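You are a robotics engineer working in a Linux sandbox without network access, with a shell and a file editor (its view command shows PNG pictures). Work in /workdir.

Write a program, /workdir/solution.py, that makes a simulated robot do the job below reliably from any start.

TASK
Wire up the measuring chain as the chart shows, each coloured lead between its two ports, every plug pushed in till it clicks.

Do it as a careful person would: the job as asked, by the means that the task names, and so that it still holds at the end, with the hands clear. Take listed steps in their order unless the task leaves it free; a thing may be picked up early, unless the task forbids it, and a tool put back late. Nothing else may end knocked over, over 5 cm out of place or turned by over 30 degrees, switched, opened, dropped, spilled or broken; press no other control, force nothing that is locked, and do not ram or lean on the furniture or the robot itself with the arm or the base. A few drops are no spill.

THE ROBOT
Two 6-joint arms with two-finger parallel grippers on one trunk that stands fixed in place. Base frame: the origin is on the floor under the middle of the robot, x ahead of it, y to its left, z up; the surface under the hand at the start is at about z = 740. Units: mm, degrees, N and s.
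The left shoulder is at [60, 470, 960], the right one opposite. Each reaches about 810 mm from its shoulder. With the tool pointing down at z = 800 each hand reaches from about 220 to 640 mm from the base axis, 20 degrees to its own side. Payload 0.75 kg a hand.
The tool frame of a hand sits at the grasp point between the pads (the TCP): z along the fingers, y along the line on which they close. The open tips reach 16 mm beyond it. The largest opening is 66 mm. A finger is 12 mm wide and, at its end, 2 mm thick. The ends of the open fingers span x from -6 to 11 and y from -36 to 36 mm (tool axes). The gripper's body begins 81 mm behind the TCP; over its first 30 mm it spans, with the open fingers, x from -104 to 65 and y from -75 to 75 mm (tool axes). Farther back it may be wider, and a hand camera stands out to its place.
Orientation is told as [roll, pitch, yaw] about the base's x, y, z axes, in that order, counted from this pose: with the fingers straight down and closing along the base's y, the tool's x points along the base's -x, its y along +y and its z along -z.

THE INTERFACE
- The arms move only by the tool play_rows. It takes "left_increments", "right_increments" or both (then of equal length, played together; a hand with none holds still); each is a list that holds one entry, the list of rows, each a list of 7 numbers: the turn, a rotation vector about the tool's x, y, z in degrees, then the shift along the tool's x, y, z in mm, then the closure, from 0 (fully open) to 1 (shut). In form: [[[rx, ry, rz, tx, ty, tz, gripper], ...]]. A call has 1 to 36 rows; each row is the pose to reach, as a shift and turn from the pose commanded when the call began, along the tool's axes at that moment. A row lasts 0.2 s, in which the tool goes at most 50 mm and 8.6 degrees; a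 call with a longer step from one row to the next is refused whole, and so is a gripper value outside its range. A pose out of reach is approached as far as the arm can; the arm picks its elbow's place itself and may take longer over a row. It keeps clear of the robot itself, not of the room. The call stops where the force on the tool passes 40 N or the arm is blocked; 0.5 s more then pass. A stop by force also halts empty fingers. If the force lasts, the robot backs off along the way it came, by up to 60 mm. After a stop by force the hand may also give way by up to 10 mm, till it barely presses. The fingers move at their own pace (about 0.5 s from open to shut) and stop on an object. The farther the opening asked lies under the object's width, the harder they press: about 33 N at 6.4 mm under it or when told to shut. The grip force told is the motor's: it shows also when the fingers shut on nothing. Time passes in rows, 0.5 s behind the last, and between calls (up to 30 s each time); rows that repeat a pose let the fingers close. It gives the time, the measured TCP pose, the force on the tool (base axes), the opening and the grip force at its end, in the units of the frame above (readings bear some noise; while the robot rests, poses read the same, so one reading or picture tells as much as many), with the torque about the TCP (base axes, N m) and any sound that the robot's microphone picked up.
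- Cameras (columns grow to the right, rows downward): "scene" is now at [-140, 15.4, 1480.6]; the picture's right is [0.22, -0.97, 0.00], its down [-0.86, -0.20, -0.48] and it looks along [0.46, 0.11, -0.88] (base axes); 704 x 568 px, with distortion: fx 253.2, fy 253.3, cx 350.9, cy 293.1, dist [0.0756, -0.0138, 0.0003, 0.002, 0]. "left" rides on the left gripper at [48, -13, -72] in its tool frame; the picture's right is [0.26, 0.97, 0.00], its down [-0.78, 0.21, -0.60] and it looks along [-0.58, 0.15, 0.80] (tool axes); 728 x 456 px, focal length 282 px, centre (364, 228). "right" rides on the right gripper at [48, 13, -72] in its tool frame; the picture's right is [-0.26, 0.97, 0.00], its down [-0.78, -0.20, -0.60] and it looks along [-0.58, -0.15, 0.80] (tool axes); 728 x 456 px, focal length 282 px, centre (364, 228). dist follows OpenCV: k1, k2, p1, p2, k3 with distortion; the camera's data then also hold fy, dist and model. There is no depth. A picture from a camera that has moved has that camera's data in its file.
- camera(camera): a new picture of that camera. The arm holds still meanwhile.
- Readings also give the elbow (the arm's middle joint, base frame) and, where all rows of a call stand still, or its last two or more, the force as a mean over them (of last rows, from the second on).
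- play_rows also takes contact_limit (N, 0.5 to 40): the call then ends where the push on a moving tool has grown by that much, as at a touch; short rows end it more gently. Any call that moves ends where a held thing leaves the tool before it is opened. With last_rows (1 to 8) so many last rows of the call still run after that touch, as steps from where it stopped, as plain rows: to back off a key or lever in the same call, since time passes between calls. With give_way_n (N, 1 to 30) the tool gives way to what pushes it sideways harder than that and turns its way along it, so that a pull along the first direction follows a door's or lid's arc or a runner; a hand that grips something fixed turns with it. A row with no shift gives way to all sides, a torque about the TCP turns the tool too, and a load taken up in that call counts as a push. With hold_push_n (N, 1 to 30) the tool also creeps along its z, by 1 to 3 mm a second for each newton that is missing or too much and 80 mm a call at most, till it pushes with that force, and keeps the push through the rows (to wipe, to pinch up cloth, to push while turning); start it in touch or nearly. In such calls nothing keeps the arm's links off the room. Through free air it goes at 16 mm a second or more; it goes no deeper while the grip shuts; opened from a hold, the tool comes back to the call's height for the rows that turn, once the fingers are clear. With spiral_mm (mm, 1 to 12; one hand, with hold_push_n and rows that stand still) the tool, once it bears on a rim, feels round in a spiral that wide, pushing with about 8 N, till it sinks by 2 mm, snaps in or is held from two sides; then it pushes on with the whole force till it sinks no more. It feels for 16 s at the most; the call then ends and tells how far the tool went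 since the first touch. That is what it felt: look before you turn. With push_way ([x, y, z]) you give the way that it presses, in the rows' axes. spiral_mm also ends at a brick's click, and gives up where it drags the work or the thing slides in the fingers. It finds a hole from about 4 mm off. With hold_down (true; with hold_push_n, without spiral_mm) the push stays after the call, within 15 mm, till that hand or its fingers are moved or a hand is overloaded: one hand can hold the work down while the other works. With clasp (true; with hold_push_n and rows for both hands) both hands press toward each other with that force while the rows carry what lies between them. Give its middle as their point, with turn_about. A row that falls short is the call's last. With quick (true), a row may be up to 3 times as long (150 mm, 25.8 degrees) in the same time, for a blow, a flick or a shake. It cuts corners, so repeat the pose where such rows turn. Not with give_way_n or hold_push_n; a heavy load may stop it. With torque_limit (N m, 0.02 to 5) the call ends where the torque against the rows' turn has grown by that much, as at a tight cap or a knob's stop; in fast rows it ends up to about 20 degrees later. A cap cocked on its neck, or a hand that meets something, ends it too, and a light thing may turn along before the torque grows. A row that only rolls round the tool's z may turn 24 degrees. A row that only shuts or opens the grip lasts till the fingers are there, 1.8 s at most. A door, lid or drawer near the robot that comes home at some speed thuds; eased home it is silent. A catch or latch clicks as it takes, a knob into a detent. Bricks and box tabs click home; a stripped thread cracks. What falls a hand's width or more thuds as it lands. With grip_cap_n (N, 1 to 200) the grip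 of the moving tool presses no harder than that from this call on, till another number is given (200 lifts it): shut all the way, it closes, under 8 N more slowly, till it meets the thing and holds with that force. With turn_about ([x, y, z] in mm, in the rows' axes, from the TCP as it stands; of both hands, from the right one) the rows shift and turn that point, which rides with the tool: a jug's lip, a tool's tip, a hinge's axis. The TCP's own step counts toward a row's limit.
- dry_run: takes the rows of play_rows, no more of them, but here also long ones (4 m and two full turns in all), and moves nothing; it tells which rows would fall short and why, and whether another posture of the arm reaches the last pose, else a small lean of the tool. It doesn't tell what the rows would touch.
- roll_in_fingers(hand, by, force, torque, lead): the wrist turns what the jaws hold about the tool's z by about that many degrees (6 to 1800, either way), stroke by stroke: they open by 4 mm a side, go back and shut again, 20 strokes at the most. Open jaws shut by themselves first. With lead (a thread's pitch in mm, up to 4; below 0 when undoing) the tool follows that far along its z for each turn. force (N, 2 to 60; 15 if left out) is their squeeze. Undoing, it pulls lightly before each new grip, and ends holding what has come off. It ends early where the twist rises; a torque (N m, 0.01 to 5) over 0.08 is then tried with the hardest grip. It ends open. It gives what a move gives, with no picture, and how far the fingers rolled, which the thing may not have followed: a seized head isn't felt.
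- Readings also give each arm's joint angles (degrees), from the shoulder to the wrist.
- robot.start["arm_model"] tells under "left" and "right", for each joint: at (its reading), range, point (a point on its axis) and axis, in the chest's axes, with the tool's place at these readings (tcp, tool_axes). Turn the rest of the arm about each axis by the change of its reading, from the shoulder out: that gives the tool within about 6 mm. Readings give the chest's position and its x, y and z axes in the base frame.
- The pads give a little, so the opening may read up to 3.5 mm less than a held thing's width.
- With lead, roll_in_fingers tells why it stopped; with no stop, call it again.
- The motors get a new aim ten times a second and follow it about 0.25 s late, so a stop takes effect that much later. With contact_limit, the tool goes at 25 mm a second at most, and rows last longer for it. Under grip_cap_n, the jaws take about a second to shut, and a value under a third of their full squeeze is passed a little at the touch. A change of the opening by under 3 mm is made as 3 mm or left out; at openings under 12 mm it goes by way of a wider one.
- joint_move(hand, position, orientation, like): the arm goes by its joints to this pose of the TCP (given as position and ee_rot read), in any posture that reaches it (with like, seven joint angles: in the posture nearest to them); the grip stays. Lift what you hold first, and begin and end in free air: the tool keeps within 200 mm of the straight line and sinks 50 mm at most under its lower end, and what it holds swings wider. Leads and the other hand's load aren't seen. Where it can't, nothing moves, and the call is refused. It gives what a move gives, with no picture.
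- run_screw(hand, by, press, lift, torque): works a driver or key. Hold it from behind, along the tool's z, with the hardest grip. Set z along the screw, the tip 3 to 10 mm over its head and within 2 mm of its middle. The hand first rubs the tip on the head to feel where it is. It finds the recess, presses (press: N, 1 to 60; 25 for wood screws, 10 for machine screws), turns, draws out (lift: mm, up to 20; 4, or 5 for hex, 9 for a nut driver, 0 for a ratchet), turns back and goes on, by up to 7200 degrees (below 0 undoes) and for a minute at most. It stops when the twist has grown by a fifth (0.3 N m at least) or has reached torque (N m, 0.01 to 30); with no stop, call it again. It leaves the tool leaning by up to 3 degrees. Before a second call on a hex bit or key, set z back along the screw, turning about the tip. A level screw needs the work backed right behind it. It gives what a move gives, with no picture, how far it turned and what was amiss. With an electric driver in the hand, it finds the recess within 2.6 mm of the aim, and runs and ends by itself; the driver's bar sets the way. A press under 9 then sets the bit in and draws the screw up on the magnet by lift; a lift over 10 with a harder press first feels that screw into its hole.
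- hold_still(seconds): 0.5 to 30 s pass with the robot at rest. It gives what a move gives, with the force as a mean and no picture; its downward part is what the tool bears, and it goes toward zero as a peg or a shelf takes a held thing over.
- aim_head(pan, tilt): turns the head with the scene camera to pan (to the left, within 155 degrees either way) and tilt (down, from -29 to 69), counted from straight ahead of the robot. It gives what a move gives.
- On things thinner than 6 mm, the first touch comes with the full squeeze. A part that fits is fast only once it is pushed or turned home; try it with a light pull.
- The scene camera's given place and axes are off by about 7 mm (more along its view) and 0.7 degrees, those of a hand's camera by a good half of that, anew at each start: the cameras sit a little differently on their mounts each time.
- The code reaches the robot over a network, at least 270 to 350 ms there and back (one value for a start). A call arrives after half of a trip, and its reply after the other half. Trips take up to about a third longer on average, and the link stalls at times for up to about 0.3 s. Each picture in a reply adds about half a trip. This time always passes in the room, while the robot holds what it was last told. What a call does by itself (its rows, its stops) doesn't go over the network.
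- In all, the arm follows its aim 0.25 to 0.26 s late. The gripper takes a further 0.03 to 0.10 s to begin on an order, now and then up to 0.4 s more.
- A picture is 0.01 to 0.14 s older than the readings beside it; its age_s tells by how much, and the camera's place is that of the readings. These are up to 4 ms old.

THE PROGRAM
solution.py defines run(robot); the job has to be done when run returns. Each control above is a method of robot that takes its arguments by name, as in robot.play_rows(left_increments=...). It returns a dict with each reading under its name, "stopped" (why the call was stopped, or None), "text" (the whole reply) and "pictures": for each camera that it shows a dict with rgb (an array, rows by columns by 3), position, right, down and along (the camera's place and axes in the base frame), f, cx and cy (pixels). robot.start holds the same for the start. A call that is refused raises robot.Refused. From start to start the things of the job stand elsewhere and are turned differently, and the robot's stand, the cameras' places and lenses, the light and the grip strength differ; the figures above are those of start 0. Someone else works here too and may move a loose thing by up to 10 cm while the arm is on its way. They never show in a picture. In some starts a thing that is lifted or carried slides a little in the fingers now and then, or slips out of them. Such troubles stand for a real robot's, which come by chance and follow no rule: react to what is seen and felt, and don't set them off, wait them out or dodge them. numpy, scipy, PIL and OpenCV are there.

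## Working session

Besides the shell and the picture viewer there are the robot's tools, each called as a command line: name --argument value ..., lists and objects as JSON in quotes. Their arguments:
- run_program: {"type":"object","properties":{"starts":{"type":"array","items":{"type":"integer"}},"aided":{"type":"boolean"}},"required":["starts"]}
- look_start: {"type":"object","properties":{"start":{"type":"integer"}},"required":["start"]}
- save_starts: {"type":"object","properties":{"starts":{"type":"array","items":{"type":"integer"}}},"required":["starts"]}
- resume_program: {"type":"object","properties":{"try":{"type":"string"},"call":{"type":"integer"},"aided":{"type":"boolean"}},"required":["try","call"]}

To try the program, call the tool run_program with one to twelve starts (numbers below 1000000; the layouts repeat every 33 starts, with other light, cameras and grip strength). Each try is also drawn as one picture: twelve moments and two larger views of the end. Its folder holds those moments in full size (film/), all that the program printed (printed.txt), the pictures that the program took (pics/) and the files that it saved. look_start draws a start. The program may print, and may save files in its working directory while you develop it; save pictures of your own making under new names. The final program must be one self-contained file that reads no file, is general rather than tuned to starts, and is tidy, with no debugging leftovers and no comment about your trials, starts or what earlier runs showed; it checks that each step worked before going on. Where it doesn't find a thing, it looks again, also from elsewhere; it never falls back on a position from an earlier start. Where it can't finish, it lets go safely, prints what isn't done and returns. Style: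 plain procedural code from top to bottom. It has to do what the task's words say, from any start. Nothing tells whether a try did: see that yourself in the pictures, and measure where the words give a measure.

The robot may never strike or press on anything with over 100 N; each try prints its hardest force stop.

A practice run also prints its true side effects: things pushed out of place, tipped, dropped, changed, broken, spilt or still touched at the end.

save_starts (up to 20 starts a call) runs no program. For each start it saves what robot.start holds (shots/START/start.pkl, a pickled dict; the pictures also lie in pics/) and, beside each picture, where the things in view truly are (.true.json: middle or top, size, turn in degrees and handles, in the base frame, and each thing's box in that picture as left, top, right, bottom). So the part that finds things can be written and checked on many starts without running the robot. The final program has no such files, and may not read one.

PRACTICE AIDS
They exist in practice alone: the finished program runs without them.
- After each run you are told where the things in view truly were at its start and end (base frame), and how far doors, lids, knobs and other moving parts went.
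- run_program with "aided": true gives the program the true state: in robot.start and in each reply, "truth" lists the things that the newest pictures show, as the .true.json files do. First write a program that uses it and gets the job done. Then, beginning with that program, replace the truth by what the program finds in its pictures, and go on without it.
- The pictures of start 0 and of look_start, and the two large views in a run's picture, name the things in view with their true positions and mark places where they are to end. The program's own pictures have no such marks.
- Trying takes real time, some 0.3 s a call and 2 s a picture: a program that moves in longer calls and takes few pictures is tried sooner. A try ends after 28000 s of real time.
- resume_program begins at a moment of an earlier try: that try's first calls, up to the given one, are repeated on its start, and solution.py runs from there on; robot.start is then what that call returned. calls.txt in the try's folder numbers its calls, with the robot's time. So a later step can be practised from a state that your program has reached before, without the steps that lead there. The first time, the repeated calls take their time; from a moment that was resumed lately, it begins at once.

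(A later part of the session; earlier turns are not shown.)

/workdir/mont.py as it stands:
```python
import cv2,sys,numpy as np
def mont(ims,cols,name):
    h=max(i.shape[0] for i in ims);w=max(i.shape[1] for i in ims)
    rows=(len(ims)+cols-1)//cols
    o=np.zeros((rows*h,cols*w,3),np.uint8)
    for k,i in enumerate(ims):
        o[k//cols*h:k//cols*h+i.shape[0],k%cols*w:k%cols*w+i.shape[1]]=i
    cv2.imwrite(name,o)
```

run_program --starts '[3302,3305,3307,3308,3309,3311,3314,3316,3318,3319,3321,3330]'

```text
start 3302: the program ran to its end; ended at 1385 s after 577 calls; force stops 0; side effects: none; picture: runs/037_start3302/film.png
truly, at the start (base frame, mm): red coaxial lead middle [345.0, 359.0, 743.0]; red coaxial plug middle [383.0, 480.0, 747.0], turned 3.0 degrees; red coaxial plug middle [422.0, 459.0, 747.0], turned 38.0 degrees; yellow coaxial lead middle [334.0, -255.0, 743.0]; yellow coaxial plug middle [291.0, -149.0, 747.0], turned 48.0 degrees; yellow coaxial plug middle [334.0, -141.0, 748.0], turned 36.0 degrees; green coaxial lead middle [395.0, 202.0, 743.0]; green coaxial plug middle [407.0, 359.0, 747.0], turned 154.0 degrees; green coaxial plug middle [450.0, 350.0, 747.0], turned 17.0 degrees; blue coaxial lead middle [337.0, -62.0, 743.0]; blue coaxial plug middle [336.0, 38.0, 747.0], turned 164.0 degrees; blue coaxial plug middle [380.0, 38.0, 747.0], turned 154.0 degrees; white coaxial lead middle [453.0, -197.0, 743.0]; white coaxial plug middle [400.0, -86.0, 748.0], turned -175.0 degrees; white coaxial plug middle [440.0, -69.0, 747.0], turned 34.0 degrees; wiring chart middle [761.0, 86.0, 898.0], turned -79.0 degrees
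truly, at the end (base frame, mm): red coaxial lead middle [365.0, 229.0, 767.0]; red coaxial plug middle [479.0, 338.0, 783.0], turned 101.0 degrees; red coaxial plug middle [479.0, 122.0, 782.0], turned -109.0 degrees; yellow coaxial lead middle [384.0, 175.0, 770.0]; yellow coaxial plug middle [480.0, 261.0, 782.0], turned 162.0 degrees; yellow coaxial plug middle [479.0, 59.0, 781.0], turned 92.0 degrees; green coaxial lead middle [351.0, 16.0, 761.0]; green coaxial plug middle [480.0, 198.0, 782.0], turned -89.0 degrees; green coaxial plug middle [480.0, -159.0, 782.0], turned -90.0 degrees; blue coaxial lead middle [382.0, -118.0, 766.0]; blue coaxial plug middle [480.0, -20.0, 782.0], turned 89.0 degrees; blue coaxial plug middle [480.0, -221.0, 782.0], turned -90.0 degrees; white coaxial lead middle [366.0, -185.0, 761.0]; white coaxial plug middle [480.0, -81.0, 782.0], turned -66.0 degrees; white coaxial plug middle [480.0, -299.0, 782.0], turned -11.0 degrees
All ten plugs have clicked home.

start 3305: the program ran to its end; ended at 1198 s after 503 calls; force stops 0; side effects: none; picture: runs/037_start3305/film.png
truly, at the start (base frame, mm): red coaxial lead middle [377.0, 275.0, 743.0]; red coaxial plug middle [393.0, 400.0, 747.0], turned 7.0 degrees; red coaxial plug middle [435.0, 388.0, 747.0], turned 106.0 degrees; yellow coaxial lead middle [268.0, -352.0, 743.0]; yellow coaxial plug middle [285.0, -239.0, 747.0], turned 5.0 degrees; yellow coaxial plug middle [327.0, -254.0, 747.0], turned 144.0 degrees; green coaxial lead middle [359.0, 87.0, 744.0]; green coaxial plug middle [389.0, 246.0, 747.0], turned 148.0 degrees; green coaxial plug middle [428.0, 224.0, 747.0], turned -12.0 degrees; blue coaxial lead middle [302.0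, -136.0, 743.0]; blue coaxial plug middle [261.0, -29.0, 747.0], turned 114.0 degrees; blue coaxial plug middle [304.0, -22.0, 747.0], turned 142.0 degrees; white coaxial lead middle [439.0, -303.0, 743.0]; white coaxial plug middle [411.0, -179.0, 747.0], turned 163.0 degrees; white coaxial plug middle [455.0, -177.0, 747.0], turned 31.0 degrees
truly, at the end (base frame, mm): red coaxial lead middle [366.0, 131.0, 763.0]; red coaxial plug middle [480.0, 239.0, 782.0], turned 91.0 degrees; red coaxial plug middle [479.0, 22.0, 782.0], turned 90.0 degrees; yellow coaxial lead middle [378.0, 61.0, 762.0]; yellow coaxial plug middle [480.0, 160.0, 782.0], turned 89.0 degrees; yellow coaxial plug middle [479.0, -40.0, 782.0], turned -87.0 degrees; green coaxial lead middle [352.0, -86.0, 760.0]; green coaxial plug middle [480.0, 99.0, 782.0], turned -87.0 degrees; green coaxial plug middle [480.0, -259.0, 782.0], turned -90.0 degrees; blue coaxial lead middle [378.0, -221.0, 765.0]; blue coaxial plug middle [480.0, -120.0, 782.0], turned -91.0 degrees; blue coaxial plug middle [479.0, -321.0, 782.0], turned -90.0 degrees; white coaxial lead middle [365.0, -291.0, 761.0]; white coaxial plug middle [479.0, -182.0, 782.0], turned -86.0 degrees; white coaxial plug middle [479.0, -398.0, 782.0], turned -89.0 degrees
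All ten plugs have clicked home.

start 3307: the program ran to its end; ended at 1301 s after 554 calls; force stops 0; side effects: none; picture: runs/037_start3307/film.png
truly, at the start (base frame, mm): red coaxial lead middle [272.0, 221.0, 743.0]; red coaxial plug middle [238.0, 343.0, 747.0], turned 35.0 degrees; red coaxial plug middle [282.0, 347.0, 747.0], turned 73.0 degrees; yellow coaxial lead middle [337.0, -300.0, 743.0]; yellow coaxial plug middle [292.0, -195.0, 747.0], turned 35.0 degrees; yellow coaxial plug middle [335.0, -186.0, 747.0], turned 176.0 degrees; green coaxial lead middle [413.0, 113.0, 743.0]; green coaxial plug middle [407.0, 271.0, 747.0], turned 154.0 degrees; green coaxial plug middle [451.0, 266.0, 747.0], turned 49.0 degrees; blue coaxial lead middle [387.0, -136.0, 743.0]; blue coaxial plug middle [355.0, -26.0, 747.0], turned 67.0 degrees; blue coaxial plug middle [399.0, -23.0, 748.0], turned 127.0 degrees; white coaxial lead middle [438.0, -253.0, 744.0]; white coaxial plug middle [383.0, -138.0, 748.0], turned -85.0 degrees; white coaxial plug middle [429.0, -127.0, 747.0], turned -179.0 degrees; wiring chart middle [745.0, -74.0, 898.0], turned -94.0 degrees
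truly, at the end (base frame, mm): red coaxial lead middle [366.0, 180.0, 763.0]; red coaxial plug middle [480.0, 289.0, 782.0], turned 90.0 degrees; red coaxial plug middle [480.0, 71.0, 782.0], turned -89.0 degrees; yellow coaxial lead middle [379.0, 108.0, 762.0]; yellow coaxial plug middle [480.0, 210.0, 782.0], turned 87.0 degrees; yellow coaxial plug middle [480.0, 9.0, 782.0], turned -88.0 degrees; green coaxial lead middle [353.0, -40.0, 757.0]; green coaxial plug middle [480.0, 148.0, 782.0], turned -86.0 degrees; green coaxial plug middle [479.0, -210.0, 781.0], turned -85.0 degrees; blue coaxial lead middle [412.0, -175.0, 776.0]; blue coaxial plug middle [479.0, -70.0, 782.0], turned 91.0 degrees; blue coaxial plug middle [480.0, -271.0, 782.0], turned -90.0 degrees; white coaxial lead middle [366.0, -238.0, 760.0]; white coaxial plug middle [480.0, -131.0, 782.0], turned -84.0 degrees; white coaxial plug middle [479.0, -349.0, 782.0], turned -88.0 degrees
All ten plugs have clicked home.

start 3308: the program ran to its end; ended at 950 s after 404 calls; force stops 0; side effects: chain green lead b on the floor; picture: runs/037_start3308/film.png
truly, at the start (base frame, mm): red coaxial lead middle [317.0, 23.0, 743.0]; red coaxial plug middle [300.0, 148.0, 747.0], turned 22.0 degrees; red coaxial plug middle [344.0, 147.0, 747.0], turned 81.0 degrees; yellow coaxial lead middle [344.0, -484.0, 743.0]; yellow coaxial plug middle [313.0, -374.0, 747.0], turned 36.0 degrees; yellow coaxial plug middle [357.0, -370.0, 747.0], turned 165.0 degrees; green coaxial lead middle [398.0, 94.0, 743.0]; green coaxial plug middle [380.0, 251.0, 747.0], turned 119.0 degrees; green coaxial plug middle [424.0, 249.0, 747.0], turned 29.0 degrees; blue coaxial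 lead middle [271.0, -149.0, 744.0]; blue coaxial plug middle [322.0, -46.0, 748.0], turned 161.0 degrees; blue coaxial plug middle [357.0, -73.0, 747.0], turned 121.0 degrees; white coaxial lead middle [434.0, -297.0, 743.0]; white coaxial plug middle [404.0, -174.0, 747.0], turned 164.0 degrees; white coaxial plug middle [448.0, -171.0, 747.0], turned 32.0 degrees; wiring chart middle [751.0, -128.0, 898.0], turned -91.0 degrees
truly, at the end (base frame, mm): red coaxial lead middle [366.0, 81.0, 763.0]; red coaxial plug middle [479.0, 189.0, 783.0], turned -148.0 degrees; red coaxial plug middle [479.0, -29.0, 782.0], turned 90.0 degrees; yellow coaxial lead middle [378.0, 10.0, 762.0]; yellow coaxial plug middle [479.0, 110.0, 782.0], turned 74.0 degrees; yellow coaxial plug middle [479.0, -91.0, 782.0], turned 88.0 degrees; blue coaxial lead middle [377.0, -270.0, 766.0]; blue coaxial plug middle [479.0, -170.0, 782.0], turned -93.0 degrees; blue coaxial plug middle [479.0, -371.0, 782.0], turned 95.0 degrees; white coaxial lead middle [365.0, -340.0, 762.0]; white coaxial plug middle [479.0, -232.0, 782.0], turned -116.0 degrees; white coaxial plug middle [479.0, -448.0, 782.0], turned -91.0 degrees
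Not done: the green lead is not clicked into the high pass filter's output.
Not done: the green lead is not clicked into the step attenuator's input.

start 3309: the program ran to its end; ended at 1063 s after 454 calls; force stops 0; side effects: none; picture: runs/037_start3309/film.png
truly, at the start (base frame, mm): red coaxial lead middle [293.0, 128.0, 743.0]; red coaxial plug middle [330.0, 249.0, 747.0], turned -24.0 degrees; red coaxial plug middle [369.0, 229.0, 747.0], turned -24.0 degrees; yellow coaxial lead middle [309.0, -343.0, 743.0]; yellow coaxial plug middle [308.0, -229.0, 747.0], turned 20.0 degrees; yellow coaxial plug middle [351.0, -237.0, 747.0], turned 150.0 degrees; green coaxial lead middle [441.0, 137.0, 743.0]; green coaxial plug middle [431.0, 295.0, 747.0], turned 162.0 degrees; green coaxial plug middle [474.0, 292.0, 747.0], turned 25.0 degrees; blue coaxial lead middle [491.0, -141.0, 743.0]; blue coaxial plug middle [432.0, -43.0, 747.0], turned 72.0 degrees; blue coaxial plug middle [473.0, -28.0, 747.0], turned 176.0 degrees; white coaxial lead middle [430.0, -286.0, 743.0]; white coaxial plug middle [442.0, -160.0, 747.0], turned 135.0 degrees; white coaxial plug middle [485.0, -172.0, 748.0], turned -151.0 degrees
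truly, at the end (base frame, mm): red coaxial lead middle [416.0, 180.0, 763.0]; red coaxial plug middle [529.0, 289.0, 781.0], turned 17.0 degrees; red coaxial plug middle [530.0, 71.0, 782.0], turned -92.0 degrees; yellow coaxial lead middle [428.0, 110.0, 763.0]; yellow coaxial plug middle [530.0, 210.0, 782.0], turned 80.0 degrees; yellow coaxial plug middle [529.0, 10.0, 782.0], turned -94.0 degrees; green coaxial lead middle [401.0, -34.0, 760.0]; green coaxial plug middle [530.0, 149.0, 782.0], turned 91.0 degrees; green coaxial plug middle [530.0, -209.0, 782.0], turned -89.0 degrees; blue coaxial lead middle [475.0, -191.0, 770.0]; blue coaxial plug middle [530.0, -69.0, 782.0], turned 91.0 degrees; blue coaxial plug middle [529.0, -271.0, 783.0], turned 99.0 degrees; white coaxial lead middle [415.0, -240.0, 761.0]; white coaxial plug middle [530.0, -132.0, 782.0], turned -84.0 degrees; white coaxial plug middle [529.0, -348.0, 782.0], turned -90.0 degrees
All ten plugs have clicked home.

start 3311: the program ran to its end; ended at 1010 s after 427 calls; force stops 0; side effects: none; picture: runs/037_start3311/film.png
truly, at the start (base frame, mm): red coaxial lead middle [380.0, 370.0, 743.0]; red coaxial plug middle [384.0, 496.0, 747.0], turned 2.0 degrees; red coaxial plug middle [427.0, 487.0, 747.0], turned 126.0 degrees; yellow coaxial lead middle [289.0, -236.0, 743.0]; yellow coaxial plug middle [290.0, -122.0, 748.0], turned 108.0 degrees; yellow coaxial plug middle [334.0, -130.0, 748.0], turned 72.0 degrees; green coaxial lead middle [364.0, 205.0, 744.0]; green coaxial plug middle [388.0, 361.0, 748.0], turned -108.0 degrees; green coaxial plug middle [432.0, 347.0, 747.0], turned 97.0 degrees; blue coaxial lead middle [350.0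, -70.0, 743.0]; blue coaxial plug middle [352.0, 2.0, 747.0], turned 169.0 degrees; blue coaxial plug middle [396.0, 4.0, 747.0], turned 147.0 degrees; white coaxial lead middle [402.0, -223.0, 743.0]; white coaxial plug middle [414.0, -97.0, 748.0], turned 144.0 degrees; white coaxial plug middle [456.0, -108.0, 747.0], turned 12.0 degrees
truly, at the end (base frame, mm): red coaxial lead middle [366.0, 231.0, 763.0]; red coaxial plug middle [480.0, 339.0, 782.0], turned 93.0 degrees; red coaxial plug middle [480.0, 121.0, 782.0], turned 85.0 degrees; yellow coaxial lead middle [378.0, 160.0, 763.0]; yellow coaxial plug middle [479.0, 260.0, 782.0], turned 92.0 degrees; yellow coaxial plug middle [480.0, 59.0, 782.0], turned 87.0 degrees; green coaxial lead middle [351.0, 21.0, 759.0]; green coaxial plug middle [479.0, 199.0, 782.0], turned -102.0 degrees; green coaxial plug middle [479.0, -159.0, 782.0], turned -108.0 degrees; blue coaxial lead middle [396.0, -124.0, 764.0]; blue coaxial plug middle [480.0, -20.0, 782.0], turned -89.0 degrees; blue coaxial plug middle [479.0, -220.0, 782.0], turned 89.0 degrees; white coaxial lead middle [366.0, -191.0, 760.0]; white coaxial plug middle [480.0, -82.0, 782.0], turned -83.0 degrees; white coaxial plug middle [479.0, -299.0, 782.0], turned -27.0 degrees
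All ten plugs have clicked home.

start 3314: the program ran to its end; ended at 1101 s after 476 calls; force stops 0; side effects: none; picture: runs/037_start3314/film.png
truly, at the start (base frame, mm): red coaxial lead middle [257.0, 73.0, 743.0]; red coaxial plug middle [309.0, 192.0, 747.0], turned -23.0 degrees; red coaxial plug middle [338.0, 165.0, 747.0], turned -4.0 degrees; yellow coaxial lead middle [290.0, -350.0, 744.0]; yellow coaxial plug middle [288.0, -238.0, 748.0], turned -156.0 degrees; yellow coaxial plug middle [306.0, -239.0, 748.0], turned -120.0 degrees; green coaxial lead middle [364.0, 81.0, 743.0]; green coaxial plug middle [415.0, 228.0, 747.0], turned 98.0 degrees; green coaxial plug middle [455.0, 212.0, 747.0], turned 42.0 degrees; blue coaxial lead middle [313.0, -202.0, 743.0]; blue coaxial plug middle [307.0, -88.0, 747.0], turned 103.0 degrees; blue coaxial plug middle [351.0, -95.0, 747.0], turned 157.0 degrees; white coaxial lead middle [415.0, -355.0, 743.0]; white coaxial plug middle [404.0, -229.0, 747.0], turned 155.0 degrees; white coaxial plug middle [448.0, -232.0, 747.0], turned 23.0 degrees; wiring chart middle [734.0, -34.0, 898.0], turned -88.0 degrees
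truly, at the end (base frame, mm): red coaxial lead middle [366.0, 131.0, 762.0]; red coaxial plug middle [480.0, 239.0, 782.0], turned 86.0 degrees; red coaxial plug middle [479.0, 21.0, 781.0], turned -80.0 degrees; yellow coaxial lead middle [378.0, 62.0, 764.0]; yellow coaxial plug middle [480.0, 161.0, 782.0], turned 89.0 degrees; yellow coaxial plug middle [480.0, -41.0, 782.0], turned 87.0 degrees; green coaxial lead middle [352.0, -80.0, 758.0]; green coaxial plug middle [480.0, 99.0, 782.0], turned -79.0 degrees; green coaxial plug middle [480.0, -259.0, 782.0], turned -90.0 degrees; blue coaxial lead middle [378.0, -219.0, 764.0]; blue coaxial plug middle [480.0, -120.0, 782.0], turned -87.0 degrees; blue coaxial plug middle [479.0, -320.0, 782.0], turned 85.0 degrees; white coaxial lead middle [366.0, -291.0, 762.0]; white coaxial plug middle [480.0, -181.0, 782.0], turned -88.0 degrees; white coaxial plug middle [479.0, -399.0, 782.0], turned -89.0 degrees
All ten plugs have clicked home.

start 3316: the program ran to its end; ended at 982 s after 417 calls; force stops 0; side effects: none; picture: runs/037_start3316/film.png
truly, at the start (base frame, mm): red coaxial lead middle [358.0, 149.0, 745.0]; red coaxial plug middle [280.0, 251.0, 747.0], turned 29.0 degrees; red coaxial plug middle [318.0, 267.0, 747.0], turned 29.0 degrees; yellow coaxial lead middle [256.0, -305.0, 743.0]; yellow coaxial plug middle [292.0, -197.0, 747.0], turned -6.0 degrees; yellow coaxial plug middle [331.0, -219.0, 747.0], turned 124.0 degrees; green coaxial lead middle [433.0, 211.0, 743.0]; green coaxial plug middle [423.0, 370.0, 747.0], turned 174.0 degrees; green coaxial plug middle [466.0, 365.0, 747.0], turned 106.0 degrees; blue coaxial lead middle [387.0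, -163.0, 743.0]; blue coaxial plug middle [353.0, -54.0, 747.0], turned 132.0 degrees; blue coaxial plug middle [397.0, -49.0, 747.0], turned 159.0 degrees; white coaxial lead middle [449.0, -261.0, 744.0]; white coaxial plug middle [398.0, -147.0, 747.0], turned 76.0 degrees; white coaxial plug middle [440.0, -134.0, 747.0], turned 28.0 degrees
truly, at the end (base frame, mm): red coaxial lead middle [366.0, 178.0, 765.0]; red coaxial plug middle [480.0, 289.0, 782.0], turned 86.0 degrees; red coaxial plug middle [480.0, 71.0, 782.0], turned -115.0 degrees; yellow coaxial lead middle [379.0, 111.0, 762.0]; yellow coaxial plug middle [480.0, 210.0, 782.0], turned 90.0 degrees; yellow coaxial plug middle [480.0, 10.0, 782.0], turned -70.0 degrees; green coaxial lead middle [392.0, -26.0, 770.0]; green coaxial plug middle [479.0, 149.0, 782.0], turned -89.0 degrees; green coaxial plug middle [480.0, -209.0, 782.0], turned -92.0 degrees; blue coaxial lead middle [380.0, -172.0, 764.0]; blue coaxial plug middle [480.0, -69.0, 782.0], turned -84.0 degrees; blue coaxial plug middle [480.0, -270.0, 782.0], turned 102.0 degrees; white coaxial lead middle [366.0, -237.0, 762.0]; white coaxial plug middle [480.0, -131.0, 782.0], turned -86.0 degrees; white coaxial plug middle [480.0, -349.0, 782.0], turned -88.0 degrees
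All ten plugs have clicked home.

start 3318: the program ran to its end; ended at 1072 s after 445 calls; force stops 0; side effects: none; picture: runs/037_start3318/film.png
truly, at the start (base frame, mm): red coaxial lead middle [397.0, 192.0, 749.0]; red coaxial plug middle [301.0, 273.0, 747.0], turned -143.0 degrees; red coaxial plug middle [335.0, 300.0, 748.0], turned -136.0 degrees; yellow coaxial lead middle [255.0, -379.0, 743.0]; yellow coaxial plug middle [260.0, -265.0, 747.0], turned 8.0 degrees; yellow coaxial plug middle [303.0, -275.0, 747.0], turned 151.0 degrees; green coaxial lead middle [372.0, 104.0, 743.0]; green coaxial plug middle [391.0, 261.0, 747.0], turned 157.0 degrees; green coaxial plug middle [433.0, 250.0, 747.0], turned 7.0 degrees; blue coaxial lead middle [307.0, -156.0, 743.0]; blue coaxial plug middle [320.0, -42.0, 747.0], turned 64.0 degrees; blue coaxial plug middle [362.0, -55.0, 747.0], turned 141.0 degrees; white coaxial lead middle [423.0, -339.0, 743.0]; white coaxial plug middle [409.0, -213.0, 747.0], turned 157.0 degrees; white coaxial plug middle [453.0, -216.0, 747.0], turned 25.0 degrees; wiring chart middle [743.0, -112.0, 898.0], turned -81.0 degrees
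truly, at the end (base frame, mm): red coaxial lead middle [389.0, 128.0, 775.0]; red coaxial plug middle [480.0, 238.0, 782.0], turned -90.0 degrees; red coaxial plug middle [479.0, 21.0, 783.0], turned -1.0 degrees; yellow coaxial lead middle [378.0, 59.0, 763.0]; yellow coaxial plug middle [480.0, 160.0, 782.0], turned -90.0 degrees; yellow coaxial plug middle [480.0, -41.0, 782.0], turned 86.0 degrees; green coaxial lead middle [352.0, -75.0, 758.0]; green coaxial plug middle [479.0, 99.0, 782.0], turned -91.0 degrees; green coaxial plug middle [479.0, -259.0, 782.0], turned 89.0 degrees; blue coaxial lead middle [378.0, -219.0, 764.0]; blue coaxial plug middle [479.0, -120.0, 782.0], turned -95.0 degrees; blue coaxial plug middle [479.0, -320.0, 782.0], turned -90.0 degrees; white coaxial lead middle [366.0, -292.0, 761.0]; white coaxial plug middle [480.0, -182.0, 782.0], turned -86.0 degrees; white coaxial plug middle [479.0, -399.0, 782.0], turned -89.0 degrees
All ten plugs have clicked home.

start 3319: the program ran to its end; ended at 1350 s after 564 calls; force stops 0; side effects: none; picture: runs/037_start3319/film.png
truly, at the start (base frame, mm): red coaxial lead middle [444.0, 282.0, 743.0]; red coaxial plug middle [437.0, 408.0, 747.0], turned 16.0 degrees; red coaxial plug middle [481.0, 403.0, 747.0], turned 143.0 degrees; yellow coaxial lead middle [355.0, -344.0, 743.0]; yellow coaxial plug middle [352.0, -227.0, 747.0], turned 44.0 degrees; yellow coaxial plug middle [395.0, -240.0, 747.0], turned 159.0 degrees; green coaxial lead middle [561.0, 190.0, 790.0]; green coaxial plug middle [460.0, 283.0, 748.0], turned 32.0 degrees; green coaxial plug middle [496.0, 308.0, 747.0], turned 39.0 degrees; blue coaxial lead middle [456.0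, -132.0, 743.0]; blue coaxial plug middle [439.0, -19.0, 747.0], turned 55.0 degrees; blue coaxial plug middle [484.0, -21.0, 747.0], turned 163.0 degrees; white coaxial lead middle [468.0, -285.0, 744.0]; white coaxial plug middle [471.0, -156.0, 748.0], turned -93.0 degrees; white coaxial plug middle [508.0, -168.0, 747.0], turned 150.0 degrees
truly, at the end (base frame, mm): red coaxial lead middle [416.0, 181.0, 761.0]; red coaxial plug middle [530.0, 289.0, 782.0], turned 71.0 degrees; red coaxial plug middle [530.0, 71.0, 782.0], turned 83.0 degrees; yellow coaxial lead middle [427.0, 110.0, 765.0]; yellow coaxial plug middle [530.0, 211.0, 782.0], turned -87.0 degrees; yellow coaxial plug middle [530.0, 10.0, 782.0], turned -85.0 degrees; green coaxial lead middle [441.0, -22.0, 769.0]; green coaxial plug middle [529.0, -209.0, 781.0], turned 88.0 degrees; green coaxial plug middle [529.0, 148.0, 781.0], turned -89.0 degrees; blue coaxial lead middle [459.0, -177.0, 774.0]; blue coaxial plug middle [529.0, -69.0, 782.0], turned 87.0 degrees; blue coaxial plug middle [530.0, -271.0, 783.0], turned 98.0 degrees; white coaxial lead middle [466.0, -242.0, 772.0]; white coaxial plug middle [530.0, -131.0, 782.0], turned -85.0 degrees; white coaxial plug middle [530.0, -349.0, 782.0], turned 92.0 degrees
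All ten plugs have clicked home.

start 3321: the program ran to its end; ended at 1256 s after 529 calls; force stops 0; side effects: none; picture: runs/037_start3321/film.png
truly, at the start (base frame, mm): red coaxial lead middle [327.0, 255.0, 743.0]; red coaxial plug middle [268.0, 367.0, 747.0], turned 44.0 degrees; red coaxial plug middle [310.0, 380.0, 747.0], turned 109.0 degrees; yellow coaxial lead middle [270.0, -328.0, 743.0]; yellow coaxial plug middle [253.0, -215.0, 747.0], turned 31.0 degrees; yellow coaxial plug middle [297.0, -217.0, 747.0], turned 158.0 degrees; green coaxial lead middle [401.0, 107.0, 744.0]; green coaxial plug middle [341.0, 256.0, 747.0], turned 179.0 degrees; green coaxial plug middle [384.0, 260.0, 747.0], turned 21.0 degrees; blue coaxial lead middle [321.0, -94.0, 743.0]; blue coaxial plug middle [339.0, 19.0, 747.0], turned 111.0 degrees; blue coaxial plug middle [380.0, 3.0, 747.0], turned 75.0 degrees; white coaxial lead middle [370.0, -281.0, 743.0]; white coaxial plug middle [415.0, -163.0, 747.0], turned 130.0 degrees; white coaxial plug middle [453.0, -185.0, 747.0], turned -3.0 degrees
truly, at the end (base frame, mm): red coaxial lead middle [366.0, 179.0, 763.0]; red coaxial plug middle [480.0, 289.0, 782.0], turned 85.0 degrees; red coaxial plug middle [480.0, 71.0, 782.0], turned -88.0 degrees; yellow coaxial lead middle [379.0, 109.0, 762.0]; yellow coaxial plug middle [480.0, 211.0, 782.0], turned 93.0 degrees; yellow coaxial plug middle [480.0, 9.0, 782.0], turned -75.0 degrees; green coaxial lead middle [352.0, -36.0, 759.0]; green coaxial plug middle [480.0, 149.0, 782.0], turned 89.0 degrees; green coaxial plug middle [480.0, -209.0, 782.0], turned -90.0 degrees; blue coaxial lead middle [378.0, -169.0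, 765.0]; blue coaxial plug middle [480.0, -69.0, 782.0], turned -89.0 degrees; blue coaxial plug middle [479.0, -270.0, 782.0], turned -91.0 degrees; white coaxial lead middle [366.0, -241.0, 762.0]; white coaxial plug middle [480.0, -131.0, 782.0], turned -88.0 degrees; white coaxial plug middle [480.0, -349.0, 782.0], turned -90.0 degrees
All ten plugs have clicked home.

start 3330: the program ran to its end; ended at 1084 s after 480 calls; force stops 0; side effects: chain red lead b is still touched; picture: runs/037_start3330/film.png
truly, at the start (base frame, mm): red coaxial lead middle [300.0, 304.0, 745.0]; red coaxial plug middle [335.0, 426.0, 747.0], turned -24.0 degrees; red coaxial plug middle [372.0, 402.0, 747.0], turned 143.0 degrees; yellow coaxial lead middle [283.0, -384.0, 743.0]; yellow coaxial plug middle [248.0, -275.0, 747.0], turned 38.0 degrees; yellow coaxial plug middle [291.0, -269.0, 747.0], turned 168.0 degrees; green coaxial lead middle [333.0, 163.0, 743.0]; green coaxial plug middle [335.0, 321.0, 747.0], turned 162.0 degrees; green coaxial plug middle [378.0, 315.0, 747.0], turned 22.0 degrees; blue coaxial lead middle [243.0, -118.0, 743.0]; blue coaxial plug middle [269.0, -6.0, 747.0], turned 98.0 degrees; blue coaxial plug middle [309.0, -24.0, 747.0], turned 126.0 degrees; white coaxial lead middle [377.0, -245.0, 743.0]; white coaxial plug middle [359.0, -120.0, 747.0], turned 158.0 degrees; white coaxial plug middle [403.0, -121.0, 747.0], turned 27.0 degrees; wiring chart middle [677.0, -63.0, 898.0], turned -86.0 degrees
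truly, at the end (base frame, mm): yellow coaxial lead middle [328.0, 110.0, 763.0]; yellow coaxial plug middle [430.0, 210.0, 782.0], turned 86.0 degrees; yellow coaxial plug middle [430.0, 9.0, 782.0], turned 89.0 degrees; green coaxial lead middle [223.0, -80.0, 717.0]; green coaxial plug middle [429.0, -208.0, 782.0], turned 87.0 degrees; blue coaxial lead middle [328.0, -170.0, 765.0]; blue coaxial plug middle [430.0, -69.0, 782.0], turned -84.0 degrees; blue coaxial plug middle [430.0, -270.0, 782.0], turned -83.0 degrees; white coaxial lead middle [316.0, -240.0, 762.0]; white coaxial plug middle [430.0, -131.0, 782.0], turned -88.0 degrees; white coaxial plug middle [430.0, -349.0, 782.0], turned -88.0 degrees
Not done: the red lead is not clicked into the mains network's output.
Not done: the red lead is not clicked into the pulse limiter's input.
Not done: the green lead is not clicked into the high pass filter's output.
```

View /workdir/runs/037_start3308/film.png

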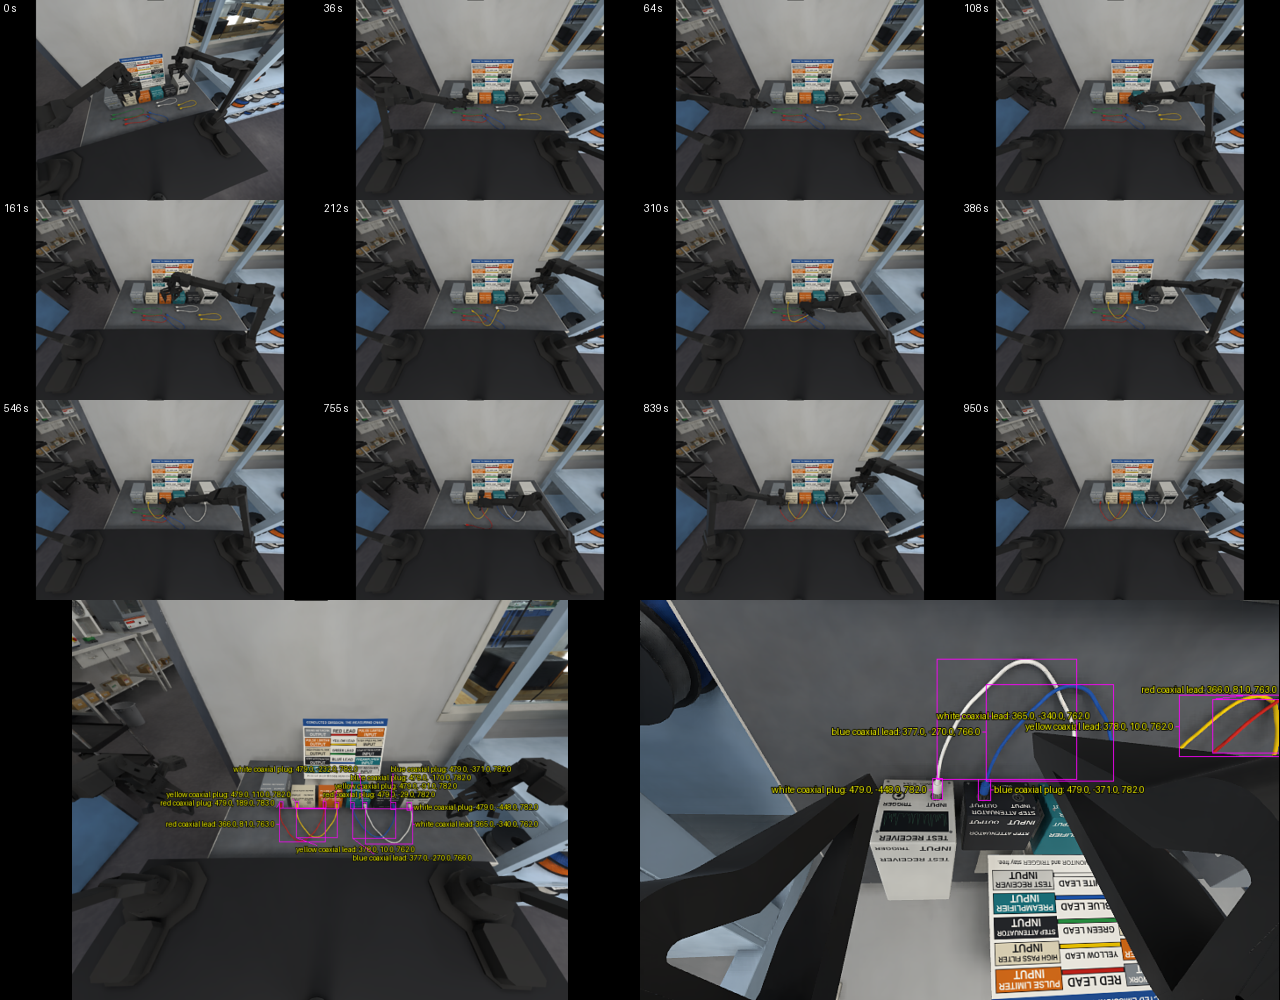

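View /workdir/runs/037_start3330/film.png

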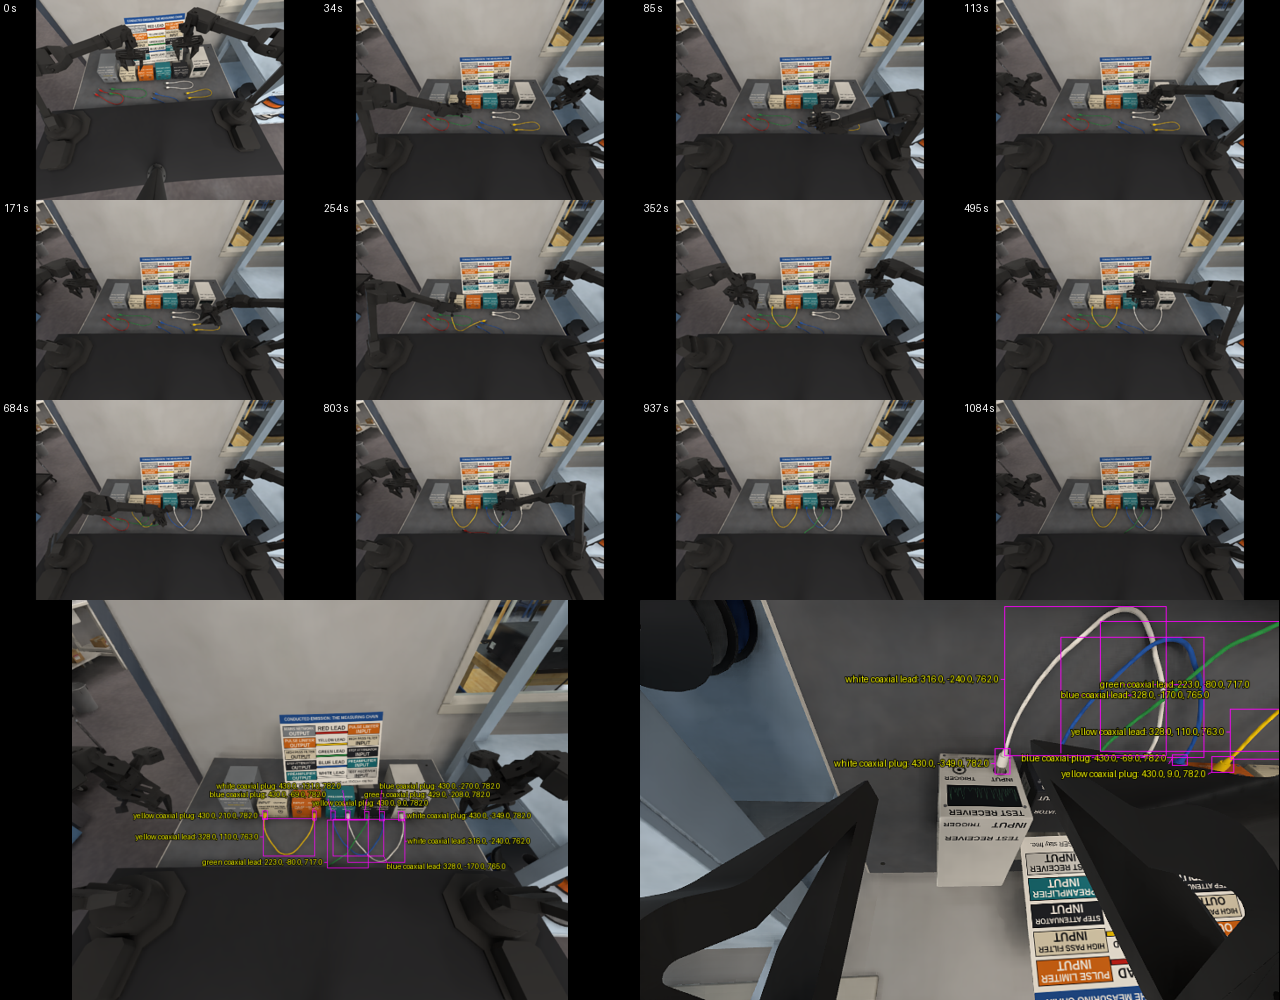

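```bash
cd /workdir && cat replay.py; ls runs/037_start3308 runs/037_start3308/pics | head -30; head -30 runs/037_start3308/calls.txt; grep -n "^def " core.py
```

```text
# views of an unaided try, rebuilt from its pictures
import glob,json,os,pickle,types
from core import *
import core
from mont import mont
np.set_printoptions(suppress=True,linewidth=190,precision=2)
def fresh(): begin(types.SimpleNamespace(start=pickle.load(open('/workdir/shots/0/start.pkl','rb'))))
def views(folder,limit=None):
    F=sorted((f for f in glob.glob('/workdir/runs/'+folder+'/pics/*.png') if not os.path.basename(f).startswith('000_')),key=lambda f:int(os.path.basename(f).split('_')[0]))
    out=[]
    for f in F[:limit]:
        pic=json.load(open(f[:-3]+'json'));pic['rgb']=np.ascontiguousarray(cv2.imread(f)[...,::-1]);cam=f.split('_')[-1][:-4]
        if cam!='scene':
            p,a=state['mount'][cam];axes=picture_axes(pic)@a.T;place=np.array(pic['position'])-axes@p
            state['reply']={cam+'_position':place,cam+'_ee_rot':Rotation.from_matrix(axes@tool_axes(0,0)).as_euler('xyz',degrees=True),cam+'_width':66.}
        v=make_view(cam,pic);v['file']=f;out.append(v)
    return out
runs/037_start3308:
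calls.txt
film
film.png
pics
printed.txt
solution.py

runs/037_start3308/pics:
000_left.json
000_left.png
000_right.json
000_right.png
000_scene.json
000_scene.png
005_scene.json
005_scene.png
008_left.json
008_left.png
010_left.json
010_left.png
013_left.json
013_left.png
016_left.json
016_left.png
018_left.json
018_left.png
021_left.json
021_left.png
023_left.json
1 3.9 s play_rows
2 6.6 s play_rows
3 8.1 s aim_head
4 8.5 s camera
5 14.9 s play_rows
6 15.3 s camera
7 19.1 s play_rows
8 19.4 s camera
9 22.3 s play_rows
10 22.6 s camera
11 28.0 s play_rows
12 28.3 s camera
13 31.5 s play_rows
14 31.8 s camera
15 35.9 s play_rows
16 36.2 s camera
17 40.9 s play_rows
18 41.2 s camera
19 45.0 s play_rows
20 45.3 s camera
21 48.7 s play_rows
22 49.0 s camera
23 52.5 s play_rows
24 52.9 s camera
25 56.8 s play_rows
26 57.1 s camera
27 63.8 s play_rows
28 64.1 s camera
29 69.5 s play_rows
30 69.8 s camera
44:def unit(v):
48:def turn(axis, degrees):
57:def tool_axes(yaw, lean, roll=0.0):
62:def from_rotvec(degrees):
66:def to_rotvec(matrix):
70:def shoulder(hand):
74:def forward(hand, q):
82:def inverse(hand, place, axes):
93:def from_row(points, row=None):
98:def to_row(points):
105:def read_pose(hand):
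111:def corrected(hand, joints, errors=None):
120:def motor_angles(hand, place, axes):
125:def read_joints(hand):
129:def true_pose(hand):
133:def picture_axes(picture):
138:def camera_on_tool(hand, errors=None):
144:def camera_pose(view, errors=None):
153:def project(view, points, pose=None):
164:def sample(image, pixels):
173:def make_view(camera, picture):
183:def call(control, **arguments):
192:def look(camera):
196:def begin(robot):
213:def frame_points(corners, spacing=14.0):
220:def block_points(xs, ys, zs):
231:def finger_points(opening):
236:def room_distance(points):
252:def clearance(hand, joints, opening):
276:def pose_joints(hand, pose):
280:def present_pose(hand):
286:def reachable(hand, pose, spare=0.0):
291:def play(hand, aims, closure=None, **options):
314:def straight_path(hand, poses, step, swing):
323:def joint_path(hand, poses, step, swing):
333:def play_joints(hand, path, rest=2, closure=None, **options):
344:def aimed_joints(hand):
348:def follow(hand, path, **options):
361:def move(hand, *poses, step=30.0, swing=7.0, route=straight_path, **options):
367:def run_in(hand, start, end, point, tolerance):
386:def is_clear(hand, poses, opening, margin, route=straight_path):
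396:def raised(pose, height):
400:def travel(hand, pose, **options):
413:def set_grip(hand, opening):
417:def row_pose(x, y, z, yaw, lean, roll=0.0):
421:def parking_pose(hand):
427:def hue_map(rgb, hue, width):
434:def find_row(view):
457:def ring_response(patch, scale):
474:def find_rings(view, centre, half_width, half_height, scale):
488:def ports_in_sight(view):
496:def add_sighting(view, pairs):
510:def port_bearings(view, offsets):
516:def sight_ports_roughly(views):
543:def sight_ports(view, reach):
551:def calibrate():
578:def survey_pose(hand, distance, y, height, yaw, lean, roll):
586:def find_instruments():
596:def survey(hand, aside):
627:def heading(plug):
631:def make_plug(place, way):
635:def past_fingers(view, margin=2.0, sides=(1, -1)):
647:def open_table(view):
661:def balanced(view):
671:def colour_strength(image, colour):
682:def colour_share(top, colour):
695:def top_view(view, corner, size, height=BODY_RADIUS):
708:def plug_templates(yaw):
723:def spot_plugs(top, share):
741:def distinct(found):
750:def outline_rows(from_behind):
764:def outline(plug, eye, rows):
774:def edge_matches(view, colour, plug, rows, reach):
802:def fit_plug(view, colour, plug, prior, reaches=(3.5, 2.0, 1.2, 0.8)):
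821:def closeness(view, colour, plug):
830:def is_raised(target, radius):
835:def lying(plug):
841:def held_edges():
852:def edge_field(view, blur):
868:def refit_hold(view, held):
896:def seated_plug(port):
900:def seated_plugs(colour):
904:def open_ports(colour):
908:def seen_in_port(views, colour, port):
917:def loose_plugs(view, top, share, colour):
930:def line_of_sight(sighting):
936:def meeting_height(first, second):
946:def triangulated(sightings):
958:def draw_along(image, corner, plug, span, thickness):
964:def map_table(views):
995:def on_map(table, image, points):
999:def scan(aside=0.0):
1009:def lead_picture(view, colour):
1022:def trace_cord(table, colour, start):
1050:def reverse(point):
1054:def cord_of(table, colour, plug):
1068:def grip_point(lean, roll, opening, radius):
1076:def tool_pose(place, point, yaw, lean, roll):
1081:def grip_pose(grip, target):
1085:def plugging_pose(place, held, roll, gap):
1095:def ideal_hold(point, lean):
1099:def wind_up(hand, joints, point):
1108:def plugging_ways(port):
1126:def finger_room(table, colour, target, turned, radius):
1140:def make_grips(table, colour, target, radius, turns, leans, rolls):
1160:def can_take(grip, target, margin):
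1165:def carry_route(hand, start, ends, high=False):
1179:def looking_poses(hand, port, held, roll):
1185:def plan_plugging(table, colour, plug, port, ways):
1199:def resting_places(table, origin, port, hanging):
1223:def cord_needed(plug, points, ways):
1230:def easy_to_plug(plug, ways):
1241:def shifts_of(colour):
1245:def shifting_grips(table, colour, plug, cord):
1262:def plan_shift(table, colour, plug, cord, port, plugging, hoist=0):
1311:def hanging_cord(table, colour):
1322:def lost_end(table, colour):
1341:def pairings(table, colour):
1366:def plan_hoisting(table, colour):
1382:def inside_loop(colour, points):
1389:def hindrance(table, first, second):
1406:def opening_costs(table):
1414:def plan_pressing(port):
1425:def choose_grip(table):
1456:def width(hand):
1460:def find_cord_again(view, colour, target):
1471:def find_plug_again(view, colour, target):
1485:def close_on(hand, start, end, goal, point, tolerance):
1494:def hold_of(hand, plug):
1500:def take(grip):
1527:def let_go(hand, opening, back=0.0):
1536:def carry(hand, ends):
1547:def lay_down(hand, held):
1558:def pin_depth(hand, held):
1563:def relax(hand):
1568:def push_home(hand, place, held, roll, lag):
1592:def is_caught(hand, held):
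1602:def plug_in(grip, held):
1634:def press_again(port):
1656:def act(grip):
1685:def check_ports(views):
1697:def settle_doubts():
1709:def get_bearings():
1723:def wire_up():
1742:def run(robot):
```

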